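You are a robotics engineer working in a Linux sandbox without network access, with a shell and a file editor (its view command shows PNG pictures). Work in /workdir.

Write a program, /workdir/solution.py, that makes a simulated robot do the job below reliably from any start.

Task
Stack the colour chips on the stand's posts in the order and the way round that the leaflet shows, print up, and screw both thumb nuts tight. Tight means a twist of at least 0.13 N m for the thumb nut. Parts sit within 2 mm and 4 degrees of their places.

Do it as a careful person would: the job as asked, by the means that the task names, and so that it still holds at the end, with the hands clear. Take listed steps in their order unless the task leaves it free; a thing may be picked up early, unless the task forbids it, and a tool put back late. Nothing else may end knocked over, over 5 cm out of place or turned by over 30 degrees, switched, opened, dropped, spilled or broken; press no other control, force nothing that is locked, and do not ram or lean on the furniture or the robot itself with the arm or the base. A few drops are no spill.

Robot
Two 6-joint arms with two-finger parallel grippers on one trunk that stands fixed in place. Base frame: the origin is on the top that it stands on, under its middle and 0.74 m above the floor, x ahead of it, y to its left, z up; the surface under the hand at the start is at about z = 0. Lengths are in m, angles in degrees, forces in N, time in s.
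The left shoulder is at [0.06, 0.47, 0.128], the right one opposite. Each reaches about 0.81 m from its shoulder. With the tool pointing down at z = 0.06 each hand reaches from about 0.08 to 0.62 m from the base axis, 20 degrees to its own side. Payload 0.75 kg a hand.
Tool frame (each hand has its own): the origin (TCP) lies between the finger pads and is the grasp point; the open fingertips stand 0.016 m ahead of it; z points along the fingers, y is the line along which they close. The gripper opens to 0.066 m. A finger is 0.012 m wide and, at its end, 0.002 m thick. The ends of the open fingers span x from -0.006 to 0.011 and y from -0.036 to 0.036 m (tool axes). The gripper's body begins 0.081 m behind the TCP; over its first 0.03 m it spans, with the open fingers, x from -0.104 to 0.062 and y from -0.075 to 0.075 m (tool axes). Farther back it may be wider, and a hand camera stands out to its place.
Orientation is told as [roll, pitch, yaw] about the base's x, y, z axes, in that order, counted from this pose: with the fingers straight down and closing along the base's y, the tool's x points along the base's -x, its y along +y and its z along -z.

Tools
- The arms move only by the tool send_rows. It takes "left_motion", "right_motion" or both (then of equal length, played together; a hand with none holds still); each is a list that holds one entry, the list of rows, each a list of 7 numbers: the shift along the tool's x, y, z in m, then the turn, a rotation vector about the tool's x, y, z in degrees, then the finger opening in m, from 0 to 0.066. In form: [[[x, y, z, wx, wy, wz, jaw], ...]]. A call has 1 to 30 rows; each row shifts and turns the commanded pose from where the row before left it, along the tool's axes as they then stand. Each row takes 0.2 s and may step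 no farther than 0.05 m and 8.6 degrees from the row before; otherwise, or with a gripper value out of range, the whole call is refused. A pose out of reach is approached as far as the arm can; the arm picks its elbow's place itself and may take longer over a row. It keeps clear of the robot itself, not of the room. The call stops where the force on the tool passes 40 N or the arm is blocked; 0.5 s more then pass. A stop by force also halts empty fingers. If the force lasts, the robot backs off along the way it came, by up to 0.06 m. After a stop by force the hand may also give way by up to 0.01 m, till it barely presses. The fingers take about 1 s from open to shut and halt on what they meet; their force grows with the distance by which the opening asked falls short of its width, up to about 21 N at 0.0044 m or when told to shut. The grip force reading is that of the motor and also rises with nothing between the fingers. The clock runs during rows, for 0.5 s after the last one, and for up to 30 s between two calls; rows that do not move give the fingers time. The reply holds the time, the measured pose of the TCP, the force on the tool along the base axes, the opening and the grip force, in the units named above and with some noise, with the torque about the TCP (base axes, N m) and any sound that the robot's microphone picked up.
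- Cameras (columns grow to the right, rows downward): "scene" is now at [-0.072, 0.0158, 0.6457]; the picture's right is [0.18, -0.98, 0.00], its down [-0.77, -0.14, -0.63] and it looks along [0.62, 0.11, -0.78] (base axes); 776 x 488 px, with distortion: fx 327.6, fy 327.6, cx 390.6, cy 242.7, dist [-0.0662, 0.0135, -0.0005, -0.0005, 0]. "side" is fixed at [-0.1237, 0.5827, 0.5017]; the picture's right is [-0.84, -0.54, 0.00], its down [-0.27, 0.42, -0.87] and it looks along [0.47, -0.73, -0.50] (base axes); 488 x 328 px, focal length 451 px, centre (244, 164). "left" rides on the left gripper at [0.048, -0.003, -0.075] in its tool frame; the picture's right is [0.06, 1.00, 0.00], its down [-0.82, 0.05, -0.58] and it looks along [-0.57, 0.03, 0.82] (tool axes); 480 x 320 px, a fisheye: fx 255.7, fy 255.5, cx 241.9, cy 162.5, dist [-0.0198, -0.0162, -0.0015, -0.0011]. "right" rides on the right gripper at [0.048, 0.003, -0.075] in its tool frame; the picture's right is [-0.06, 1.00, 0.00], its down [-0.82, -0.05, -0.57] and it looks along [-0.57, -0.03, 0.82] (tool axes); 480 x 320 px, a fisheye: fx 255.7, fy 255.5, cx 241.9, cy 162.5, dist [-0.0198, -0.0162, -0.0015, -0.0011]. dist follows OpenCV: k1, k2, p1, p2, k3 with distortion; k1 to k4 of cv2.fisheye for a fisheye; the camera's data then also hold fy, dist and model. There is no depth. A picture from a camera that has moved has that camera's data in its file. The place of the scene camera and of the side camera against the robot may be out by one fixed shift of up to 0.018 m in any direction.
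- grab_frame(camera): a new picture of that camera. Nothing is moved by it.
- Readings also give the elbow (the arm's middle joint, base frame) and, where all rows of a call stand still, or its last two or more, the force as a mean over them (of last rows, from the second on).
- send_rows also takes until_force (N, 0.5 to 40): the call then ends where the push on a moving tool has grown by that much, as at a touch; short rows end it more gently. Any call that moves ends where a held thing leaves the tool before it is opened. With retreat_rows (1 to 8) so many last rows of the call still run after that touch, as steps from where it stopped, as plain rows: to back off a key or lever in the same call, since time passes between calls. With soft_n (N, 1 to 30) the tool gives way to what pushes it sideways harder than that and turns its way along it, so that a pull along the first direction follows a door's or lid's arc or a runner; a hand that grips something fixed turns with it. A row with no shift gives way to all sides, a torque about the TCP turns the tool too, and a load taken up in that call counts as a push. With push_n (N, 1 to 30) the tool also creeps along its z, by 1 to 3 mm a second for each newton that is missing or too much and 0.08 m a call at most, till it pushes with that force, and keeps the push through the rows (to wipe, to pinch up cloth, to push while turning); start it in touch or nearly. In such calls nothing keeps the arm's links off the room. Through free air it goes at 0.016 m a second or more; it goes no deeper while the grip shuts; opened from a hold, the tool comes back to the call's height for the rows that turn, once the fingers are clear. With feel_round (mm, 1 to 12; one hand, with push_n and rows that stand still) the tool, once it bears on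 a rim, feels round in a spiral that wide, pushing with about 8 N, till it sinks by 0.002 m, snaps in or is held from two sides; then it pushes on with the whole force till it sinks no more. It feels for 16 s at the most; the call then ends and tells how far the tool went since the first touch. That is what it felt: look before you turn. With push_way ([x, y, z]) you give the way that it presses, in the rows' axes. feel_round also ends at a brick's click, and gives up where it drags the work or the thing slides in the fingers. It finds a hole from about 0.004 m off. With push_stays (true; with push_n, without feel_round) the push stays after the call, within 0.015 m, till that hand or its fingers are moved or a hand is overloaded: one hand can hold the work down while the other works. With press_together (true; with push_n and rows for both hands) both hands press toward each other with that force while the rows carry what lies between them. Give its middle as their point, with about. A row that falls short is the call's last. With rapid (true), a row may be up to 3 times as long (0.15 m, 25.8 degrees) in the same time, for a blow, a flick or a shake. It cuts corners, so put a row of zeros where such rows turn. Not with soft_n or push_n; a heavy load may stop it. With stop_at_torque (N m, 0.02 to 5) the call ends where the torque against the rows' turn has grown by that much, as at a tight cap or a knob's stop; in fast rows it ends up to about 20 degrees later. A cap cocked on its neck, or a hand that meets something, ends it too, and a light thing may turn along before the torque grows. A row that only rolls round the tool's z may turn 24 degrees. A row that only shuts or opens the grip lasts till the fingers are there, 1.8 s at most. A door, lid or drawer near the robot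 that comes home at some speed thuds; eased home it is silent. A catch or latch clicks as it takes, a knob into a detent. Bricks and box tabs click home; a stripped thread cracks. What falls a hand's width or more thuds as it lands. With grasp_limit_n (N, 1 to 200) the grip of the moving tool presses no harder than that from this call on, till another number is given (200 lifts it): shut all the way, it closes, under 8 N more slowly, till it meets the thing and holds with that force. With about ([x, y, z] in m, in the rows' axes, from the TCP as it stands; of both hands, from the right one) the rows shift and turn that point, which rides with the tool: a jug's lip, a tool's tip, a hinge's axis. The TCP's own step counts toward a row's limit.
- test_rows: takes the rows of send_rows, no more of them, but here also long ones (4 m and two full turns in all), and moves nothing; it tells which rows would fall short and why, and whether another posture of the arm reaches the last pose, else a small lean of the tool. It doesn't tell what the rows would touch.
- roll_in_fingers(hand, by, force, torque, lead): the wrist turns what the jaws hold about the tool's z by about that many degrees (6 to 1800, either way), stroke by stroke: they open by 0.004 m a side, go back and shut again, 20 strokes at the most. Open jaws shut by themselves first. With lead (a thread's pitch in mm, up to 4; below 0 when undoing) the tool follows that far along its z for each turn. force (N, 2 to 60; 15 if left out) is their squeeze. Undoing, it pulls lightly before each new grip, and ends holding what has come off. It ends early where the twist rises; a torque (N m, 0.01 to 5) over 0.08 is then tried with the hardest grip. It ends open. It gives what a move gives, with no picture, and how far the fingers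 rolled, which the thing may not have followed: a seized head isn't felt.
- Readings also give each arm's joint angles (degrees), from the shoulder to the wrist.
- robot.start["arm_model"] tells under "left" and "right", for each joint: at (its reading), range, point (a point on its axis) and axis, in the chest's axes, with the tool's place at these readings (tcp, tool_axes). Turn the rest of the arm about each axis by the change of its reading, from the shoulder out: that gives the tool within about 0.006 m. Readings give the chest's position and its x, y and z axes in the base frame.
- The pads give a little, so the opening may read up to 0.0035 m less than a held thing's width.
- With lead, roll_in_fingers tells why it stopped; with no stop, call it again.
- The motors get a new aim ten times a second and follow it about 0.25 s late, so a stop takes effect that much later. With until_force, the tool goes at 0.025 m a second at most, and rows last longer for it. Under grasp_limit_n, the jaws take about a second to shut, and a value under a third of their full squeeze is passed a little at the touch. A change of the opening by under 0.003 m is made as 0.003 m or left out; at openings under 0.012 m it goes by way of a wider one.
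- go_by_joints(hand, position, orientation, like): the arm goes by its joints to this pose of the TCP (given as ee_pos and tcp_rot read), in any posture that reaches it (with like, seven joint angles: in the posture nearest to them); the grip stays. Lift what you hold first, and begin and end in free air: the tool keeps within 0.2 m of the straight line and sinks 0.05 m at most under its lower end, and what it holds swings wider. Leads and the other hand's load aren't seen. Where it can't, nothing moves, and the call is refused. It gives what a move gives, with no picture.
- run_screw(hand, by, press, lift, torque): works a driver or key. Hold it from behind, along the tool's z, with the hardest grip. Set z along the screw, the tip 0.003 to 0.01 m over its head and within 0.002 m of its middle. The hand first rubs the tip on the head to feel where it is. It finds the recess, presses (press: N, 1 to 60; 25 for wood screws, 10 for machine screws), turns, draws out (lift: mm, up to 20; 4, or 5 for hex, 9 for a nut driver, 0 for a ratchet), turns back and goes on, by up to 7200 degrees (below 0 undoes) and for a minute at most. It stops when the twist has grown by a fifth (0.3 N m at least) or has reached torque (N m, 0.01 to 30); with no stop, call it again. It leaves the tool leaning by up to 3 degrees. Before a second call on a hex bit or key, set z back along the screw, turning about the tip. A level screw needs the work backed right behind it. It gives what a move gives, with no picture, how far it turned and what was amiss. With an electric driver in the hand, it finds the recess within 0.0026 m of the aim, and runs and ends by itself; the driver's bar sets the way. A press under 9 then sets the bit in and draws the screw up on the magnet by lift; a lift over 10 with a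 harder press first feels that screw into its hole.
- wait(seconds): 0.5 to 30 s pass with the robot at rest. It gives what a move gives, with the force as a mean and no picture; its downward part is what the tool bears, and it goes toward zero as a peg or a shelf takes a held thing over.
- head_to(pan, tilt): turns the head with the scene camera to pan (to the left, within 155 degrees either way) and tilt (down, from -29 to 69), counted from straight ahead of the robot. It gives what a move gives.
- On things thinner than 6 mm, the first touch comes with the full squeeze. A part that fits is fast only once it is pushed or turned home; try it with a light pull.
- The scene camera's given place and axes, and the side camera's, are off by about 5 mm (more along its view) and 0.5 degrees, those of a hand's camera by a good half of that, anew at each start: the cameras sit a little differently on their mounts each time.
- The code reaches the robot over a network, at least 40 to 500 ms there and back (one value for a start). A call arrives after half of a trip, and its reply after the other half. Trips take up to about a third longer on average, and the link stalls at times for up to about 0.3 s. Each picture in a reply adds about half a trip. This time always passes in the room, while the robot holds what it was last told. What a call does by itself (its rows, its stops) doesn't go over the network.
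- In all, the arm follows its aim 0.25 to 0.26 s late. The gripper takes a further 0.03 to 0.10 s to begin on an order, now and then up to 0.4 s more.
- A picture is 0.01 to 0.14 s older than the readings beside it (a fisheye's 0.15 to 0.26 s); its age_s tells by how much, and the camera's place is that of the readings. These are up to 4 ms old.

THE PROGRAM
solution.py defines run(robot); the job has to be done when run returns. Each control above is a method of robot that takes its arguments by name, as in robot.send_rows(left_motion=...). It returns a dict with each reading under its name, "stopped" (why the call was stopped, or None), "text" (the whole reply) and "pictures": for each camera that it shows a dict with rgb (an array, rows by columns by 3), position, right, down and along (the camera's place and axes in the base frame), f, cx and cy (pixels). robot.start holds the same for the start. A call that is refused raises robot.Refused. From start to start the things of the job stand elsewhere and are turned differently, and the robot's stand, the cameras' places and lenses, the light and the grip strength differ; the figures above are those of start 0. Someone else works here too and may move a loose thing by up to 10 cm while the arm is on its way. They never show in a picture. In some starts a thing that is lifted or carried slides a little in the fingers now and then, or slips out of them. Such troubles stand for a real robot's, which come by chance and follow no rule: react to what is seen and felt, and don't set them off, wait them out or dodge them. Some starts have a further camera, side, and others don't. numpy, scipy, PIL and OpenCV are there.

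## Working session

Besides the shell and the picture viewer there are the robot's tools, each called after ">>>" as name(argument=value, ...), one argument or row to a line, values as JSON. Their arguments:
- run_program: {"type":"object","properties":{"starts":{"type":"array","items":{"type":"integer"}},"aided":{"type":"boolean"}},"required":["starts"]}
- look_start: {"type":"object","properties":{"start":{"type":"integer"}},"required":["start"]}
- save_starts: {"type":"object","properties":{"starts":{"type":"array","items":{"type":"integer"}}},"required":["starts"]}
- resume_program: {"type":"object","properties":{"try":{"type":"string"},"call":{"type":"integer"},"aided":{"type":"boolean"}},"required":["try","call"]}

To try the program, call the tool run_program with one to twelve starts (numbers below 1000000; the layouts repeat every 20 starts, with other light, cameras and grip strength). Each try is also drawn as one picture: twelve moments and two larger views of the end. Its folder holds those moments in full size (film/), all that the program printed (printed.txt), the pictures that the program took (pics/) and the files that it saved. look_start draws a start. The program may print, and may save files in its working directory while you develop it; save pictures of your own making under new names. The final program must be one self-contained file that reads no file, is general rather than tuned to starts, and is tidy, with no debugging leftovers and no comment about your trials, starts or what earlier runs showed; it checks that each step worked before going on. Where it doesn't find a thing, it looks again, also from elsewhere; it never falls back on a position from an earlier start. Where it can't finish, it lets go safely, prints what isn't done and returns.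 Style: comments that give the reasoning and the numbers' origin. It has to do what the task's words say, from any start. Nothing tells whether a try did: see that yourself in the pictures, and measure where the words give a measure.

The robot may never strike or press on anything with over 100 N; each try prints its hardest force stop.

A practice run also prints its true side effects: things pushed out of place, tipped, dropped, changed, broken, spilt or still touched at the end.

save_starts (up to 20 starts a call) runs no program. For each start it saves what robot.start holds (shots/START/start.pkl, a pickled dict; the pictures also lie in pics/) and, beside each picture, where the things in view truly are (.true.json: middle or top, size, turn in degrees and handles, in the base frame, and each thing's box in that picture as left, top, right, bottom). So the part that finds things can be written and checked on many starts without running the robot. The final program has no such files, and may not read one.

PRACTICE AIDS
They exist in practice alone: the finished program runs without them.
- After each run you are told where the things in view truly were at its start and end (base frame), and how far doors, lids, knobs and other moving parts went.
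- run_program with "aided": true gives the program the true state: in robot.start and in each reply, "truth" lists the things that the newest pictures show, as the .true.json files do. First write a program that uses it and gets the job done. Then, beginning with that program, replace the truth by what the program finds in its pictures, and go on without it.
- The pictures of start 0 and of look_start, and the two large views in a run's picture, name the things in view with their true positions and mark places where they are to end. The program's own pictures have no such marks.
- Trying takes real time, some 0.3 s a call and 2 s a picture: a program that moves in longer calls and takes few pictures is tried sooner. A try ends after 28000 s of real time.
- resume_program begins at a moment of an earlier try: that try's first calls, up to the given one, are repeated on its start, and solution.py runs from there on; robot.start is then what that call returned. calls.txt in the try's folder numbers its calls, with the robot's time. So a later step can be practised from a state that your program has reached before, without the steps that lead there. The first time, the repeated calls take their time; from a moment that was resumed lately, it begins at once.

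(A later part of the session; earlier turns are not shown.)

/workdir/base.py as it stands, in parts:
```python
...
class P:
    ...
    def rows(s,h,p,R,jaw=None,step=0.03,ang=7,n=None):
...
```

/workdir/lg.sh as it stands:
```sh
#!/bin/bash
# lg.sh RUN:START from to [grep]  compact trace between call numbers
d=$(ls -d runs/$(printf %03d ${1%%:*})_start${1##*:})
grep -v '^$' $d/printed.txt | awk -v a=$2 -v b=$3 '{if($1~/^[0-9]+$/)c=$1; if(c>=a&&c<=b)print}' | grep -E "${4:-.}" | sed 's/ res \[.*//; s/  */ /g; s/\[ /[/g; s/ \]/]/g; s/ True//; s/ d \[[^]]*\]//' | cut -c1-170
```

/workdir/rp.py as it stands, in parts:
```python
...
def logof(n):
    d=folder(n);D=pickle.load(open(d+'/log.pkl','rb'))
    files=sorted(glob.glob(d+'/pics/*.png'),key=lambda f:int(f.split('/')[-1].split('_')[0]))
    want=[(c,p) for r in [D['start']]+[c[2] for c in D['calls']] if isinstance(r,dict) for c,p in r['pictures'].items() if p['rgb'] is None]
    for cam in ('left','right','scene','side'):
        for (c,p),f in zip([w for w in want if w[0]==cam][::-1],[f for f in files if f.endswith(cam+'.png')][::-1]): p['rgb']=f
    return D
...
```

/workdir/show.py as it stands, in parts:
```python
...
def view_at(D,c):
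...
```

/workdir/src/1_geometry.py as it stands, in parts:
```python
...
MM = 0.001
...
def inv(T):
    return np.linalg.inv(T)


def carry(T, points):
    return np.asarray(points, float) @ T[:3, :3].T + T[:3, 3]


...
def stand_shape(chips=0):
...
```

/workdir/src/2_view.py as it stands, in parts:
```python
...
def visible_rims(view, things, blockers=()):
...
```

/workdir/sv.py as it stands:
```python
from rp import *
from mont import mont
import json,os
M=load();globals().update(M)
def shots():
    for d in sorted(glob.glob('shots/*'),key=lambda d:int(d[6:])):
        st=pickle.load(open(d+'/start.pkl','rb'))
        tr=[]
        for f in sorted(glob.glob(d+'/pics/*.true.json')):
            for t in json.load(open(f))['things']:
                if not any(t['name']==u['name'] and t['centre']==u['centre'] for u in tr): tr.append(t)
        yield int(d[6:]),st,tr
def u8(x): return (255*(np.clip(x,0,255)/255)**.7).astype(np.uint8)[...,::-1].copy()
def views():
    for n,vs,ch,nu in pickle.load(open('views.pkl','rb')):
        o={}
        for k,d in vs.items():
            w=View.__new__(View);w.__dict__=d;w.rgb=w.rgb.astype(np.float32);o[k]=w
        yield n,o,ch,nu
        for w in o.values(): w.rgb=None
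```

```bash
cd /workdir && ./lg.sh 12:2 0 2000 'Trying|STACK|FASTEN|PASS' | head -40; ./lg.sh 12:2 0 2000 | tail -45; ls runs/012_start2; cat runs/012_start2/*.json 2>/dev/null | head -20
```

```text
 19 36 STACK black
 19 36 PASS_ON black [-8.9 0.7 77.2 -0. 0. 0.1]
 71 163 STACK brown
 88 196 STACK red
 109 241 STACK orange
 126 274 STACK yellow
 147 320 STACK green
 147 320 PASS_ON green [-9. 0.4 77.2 -0. 0. -0.1]
Trying again: the green is no longer where it was
 155 340 STACK green
 155 340 PASS_ON green [-9.1 0.4 77.2 -0. 0. -0.1]
 187 412 STACK teal
Trying again: the teal chip doesn't lie on the stack
 209 452 STACK teal
 209 452 STACK blue
 226 483 STACK purple
 243 516 STACK pink
 243 516 PASS_ON pink [-9. 0.7 77.2 -0. 0. -0.1]
 276 591 STACK white
 294 626 FASTEN 0
 303 641 TAKE right nut [1.2 0. 11.5 0. 180. 0.]
 305 642 look r 0.93 tool [-190. 30.4 113.4 -0.1 -0.4 -0.1] stand [-11.8 0.5 -0.1] 0.88
 307 648 look r 0.86 tool [-187.5 35.1 38. 3.1 -1.3 0.1] stand [-11.8 0.5 -0.1] 0.81
 307 648 miss 1.8
 309 653 look r 0.89 tool [-187.8 36.7 41.4 3.4 -1. -0.3] stand [-11.7 0.5 -0.] 0.87
 309 653 miss 1.3
 310 656 lower -1.0 F [-1.2, -4.0, 1.2]
 311 658 grip 0 0.0245 tool [-189. 31.3 17.2 0.2 -0.3 -0.3]
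 312 658 look r 0.72 tool [-188.9 31.4 17.2 0.3 -0.3 -0.3] stand [-11.6 0.5 -0.1] 0.72 held [-2.1 0. -10.3 0. 0.3 0.] 0.00 2.5 [-2.3 -0.5 -10.3]
 313 661 SEAT_NUT right 0
 315 663 look r 0.95 tool [-38. -0.6 116.8 -0.3 -0.3 0.] stand [-12.2 0.5 -0.1] 0.92 held [-2.1 0. -10.3 0. 0.3 0.] 0.00 2.6 [-2.3 -0.3 -10.3]
 317 668 look r 0.99 tool [-37.5 1. 102.2 1.4 -1. 0.1] stand [-12.3 0.6 -0.1] 0.97 held [-2.1 0. -10.3 0. 0.3 0.] 0.00 2.8 [-2.3 -0.4 -10.3]
 317 668 miss 0.7
 320 672 lower False 2.4 F [-6.6, -8.6, 9.5]
 321 672 look r 0.96 tool [-38.1 1. 88.9 -0.2 0.3 0.1] stand [-11.3 0.5 0.] 0.93 held [-2.1 0. -10.3 0. 0.3 0.] 0.00 2.0 [-2.2 -0.4 -10.3]
 321 672 SCREW right 0
Traceback (most recent call last):
 File "solution.py", line 1503, in run
 try: _run(_R)
 ~~~~^^^^
 File "solution.py", line 1448, in run
 Job(robot).do()
 ~~~~~~~~~~~~~^^
 File "solution.py", line 1442, in do
 self.persist(self.fasten, number)
 ~~~~~~~~~~~~^^^^^^^^^^^^^^^^^^^^^
 File "solution.py", line 1422, in persist
 return step(*arguments)
 File "solution.py", line 1478, in g
 r = f(*a, **k)
 File "solution.py", line 1414, in fasten
 self.screw(arm, number)
 ~~~~~~~~~~^^^^^^^^^^^^^
 File "solution.py", line 1478, in g
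 r = f(*a, **k)
 File "solution.py", line 1381, in screw
 snug = free > 0 and arm.roll(min(angle, free), 0, stop_at_torque=0.15)
 ~~~~~~~~^^^^^^^^^^^^^^^^^^^^^^^^^^^^^^^^^^^^^^^^^^
 File "solution.py", line 1478, in g
 r = f(*a, **k)
 File "solution.py", line 971, in roll
 turns = [0] * (jaw != self.jaw) + [round(angle / n / DEG, 2)] * n + [0]
 ~~~~^~~~~~~~~~~~~~~~~~~
TypeError: can't multiply sequence by non-int of type 'numpy.bool'
 321 672 END cpu 76
calls.txt
film
film.png
log.pkl
pics
printed.txt
solution.py
```

```bash
cd /workdir && ls runs/012_start2/pics | grep scene; ls runs/012_start15/pics | grep scene; ls runs/012_start7/pics | grep scene; python3 - <<'E'
import cv2,glob,numpy as np
ims=[cv2.imread(sorted(glob.glob(f'runs/012_start{s}/pics/*scene.png'),key=lambda f:int(f.split('/')[-1].split('_')[0]))[-1]) for s in (2,15,7,4)]
cv2.imwrite('v/s.png',np.vstack([np.hstack(ims[:2]),np.hstack(ims[2:])]))
E
```

```text
000_scene.json
000_scene.png
005_scene.json
005_scene.png
186_scene.json
186_scene.png
245_scene.json
245_scene.png
341_scene.json
341_scene.png
000_scene.json
000_scene.png
005_scene.json
005_scene.png
295_scene.json
295_scene.png
000_scene.json
000_scene.png
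005_scene.json
005_scene.png
164_scene.json
164_scene.png
298_scene.json
298_scene.png
310_scene.json
310_scene.png
```

View /workdir/v/s.png

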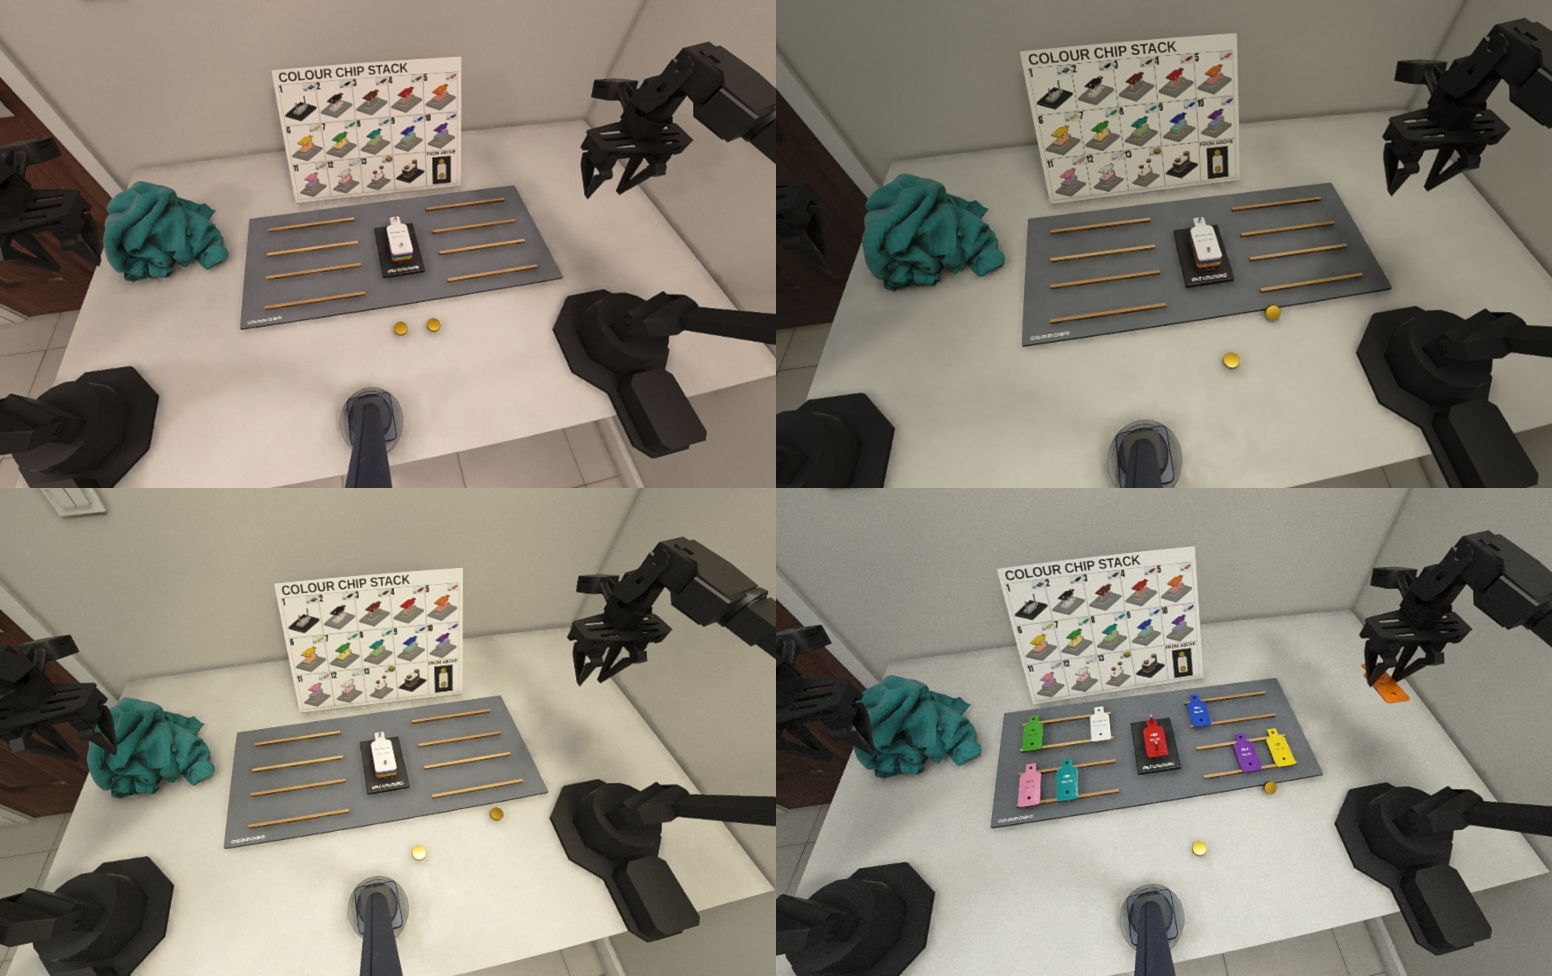

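```bash
cd /workdir && cat > t18.py <<'E'
from show import *
for run in ('12:2','12:4','12:7','12:15'):
    D=logof(run);rows={}
    for c,L in D['extra'].items():
        tool=L['T']@inv(L['mount'])
        if abs(tool[1,3])>.02 or tool[0,3]<-.06: continue
        v,th,held=view_at(D,c)
        st=[t for t in th if t.name=='stand']
        if not st: continue
        st[0].shape=stand_shape(3)
        X,uv,n,o=visible_rims(v,st,[held] if held else [])
        key=(held.name=='nut' if held else None, int(tool[2,3]>.087)+int(tool[2,3]>.105))
        loc=carry(inv(st[0].T),X) if len(X) else np.zeros((0,3))
        rows.setdefault(key,[]).append('%d/%d'%(len(X),(abs(loc[:,0])>.064).sum()))
    print(run,(L['mount'][:3,3]/MM).round(1))
    for k in sorted(rows,key=str): print('  ',k,' '.join(rows[k][:14]))
E
python3 t18.py; python3 show.py 12:2 1.3 80 82 84 88 315 317
```

```text
12:2 [ 48.    1.3 -76.9]
   (False, 0) 66/2 68/3 67/2 67/1 68/2 67/1 72/1 69/2 69/3 67/3 73/0
   (False, 1) 70/0 71/0 71/0 72/0 71/0 71/0 71/0 72/0 71/0 72/0 72/0 72/0 72/0 72/0
   (False, 2) 38/0 40/0 40/0 40/0 38/0 39/0 67/0 40/0 41/0 38/0 7/0
   (None, 2) 136/27 136/27 139/28 132/28 135/28 134/27 140/27 143/28 139/27 136/27 135/27 110/27
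   (True, 1) 119/57 111/57
   (True, 2) 122/57
12:4 [ 45.2   0.9 -70.1]
   (False, 0) 77/0 74/0 65/2 66/3
   (False, 1) 9/0 69/0 67/0 67/0 67/0
   (False, 2) 9/0 0/0 0/0 0/0 0/0 0/0 0/0 0/0
   (None, 2) 109/27 132/27 134/28 141/28
12:7 [ 43.3   3.9 -75.1]
   (False, 0) 72/0 62/2 60/1 63/3 61/2 68/0 63/3 71/0 61/2 61/2 68/0 70/0
   (False, 1) 74/0 77/0 65/0 62/0 64/0 65/0 64/0 63/0 44/0 66/0 65/0 75/0 76/0 63/0
   (False, 2) 7/0 34/0 34/0 34/0 34/0 46/0 34/0 43/0 34/0 33/0 4/0 6/0
   (None, 0) 112/27
   (None, 2) 120/27 130/34 138/34 134/34 137/34 123/27 136/27 121/34 128/28 129/27 119/27 128/34 124/34 121/27
   (True, 1) 115/58 116/58 111/58
   (True, 2) 120/58
12:15 [ 48.4   1.9 -74.6]
   (False, 0) 58/0 70/2 69/2 68/1 68/2 68/1 69/1 69/2 69/2 68/2 70/2
   (False, 1) 41/0 72/0 73/0 74/0 73/0 73/0 73/0 74/0 73/0 74/0 71/0 72/0 73/0 72/0
   (False, 2) 45/0 40/0 42/0 39/0 40/0 40/0 38/0 42/0 42/0 38/0 42/0
   (None, 2) 126/27 136/27 136/27 135/27 135/27 134/27 136/27 140/27 138/27 135/27 137/28
   (True, 1) 122/56 114/56
   (True, 2) 122/57 120/56
```

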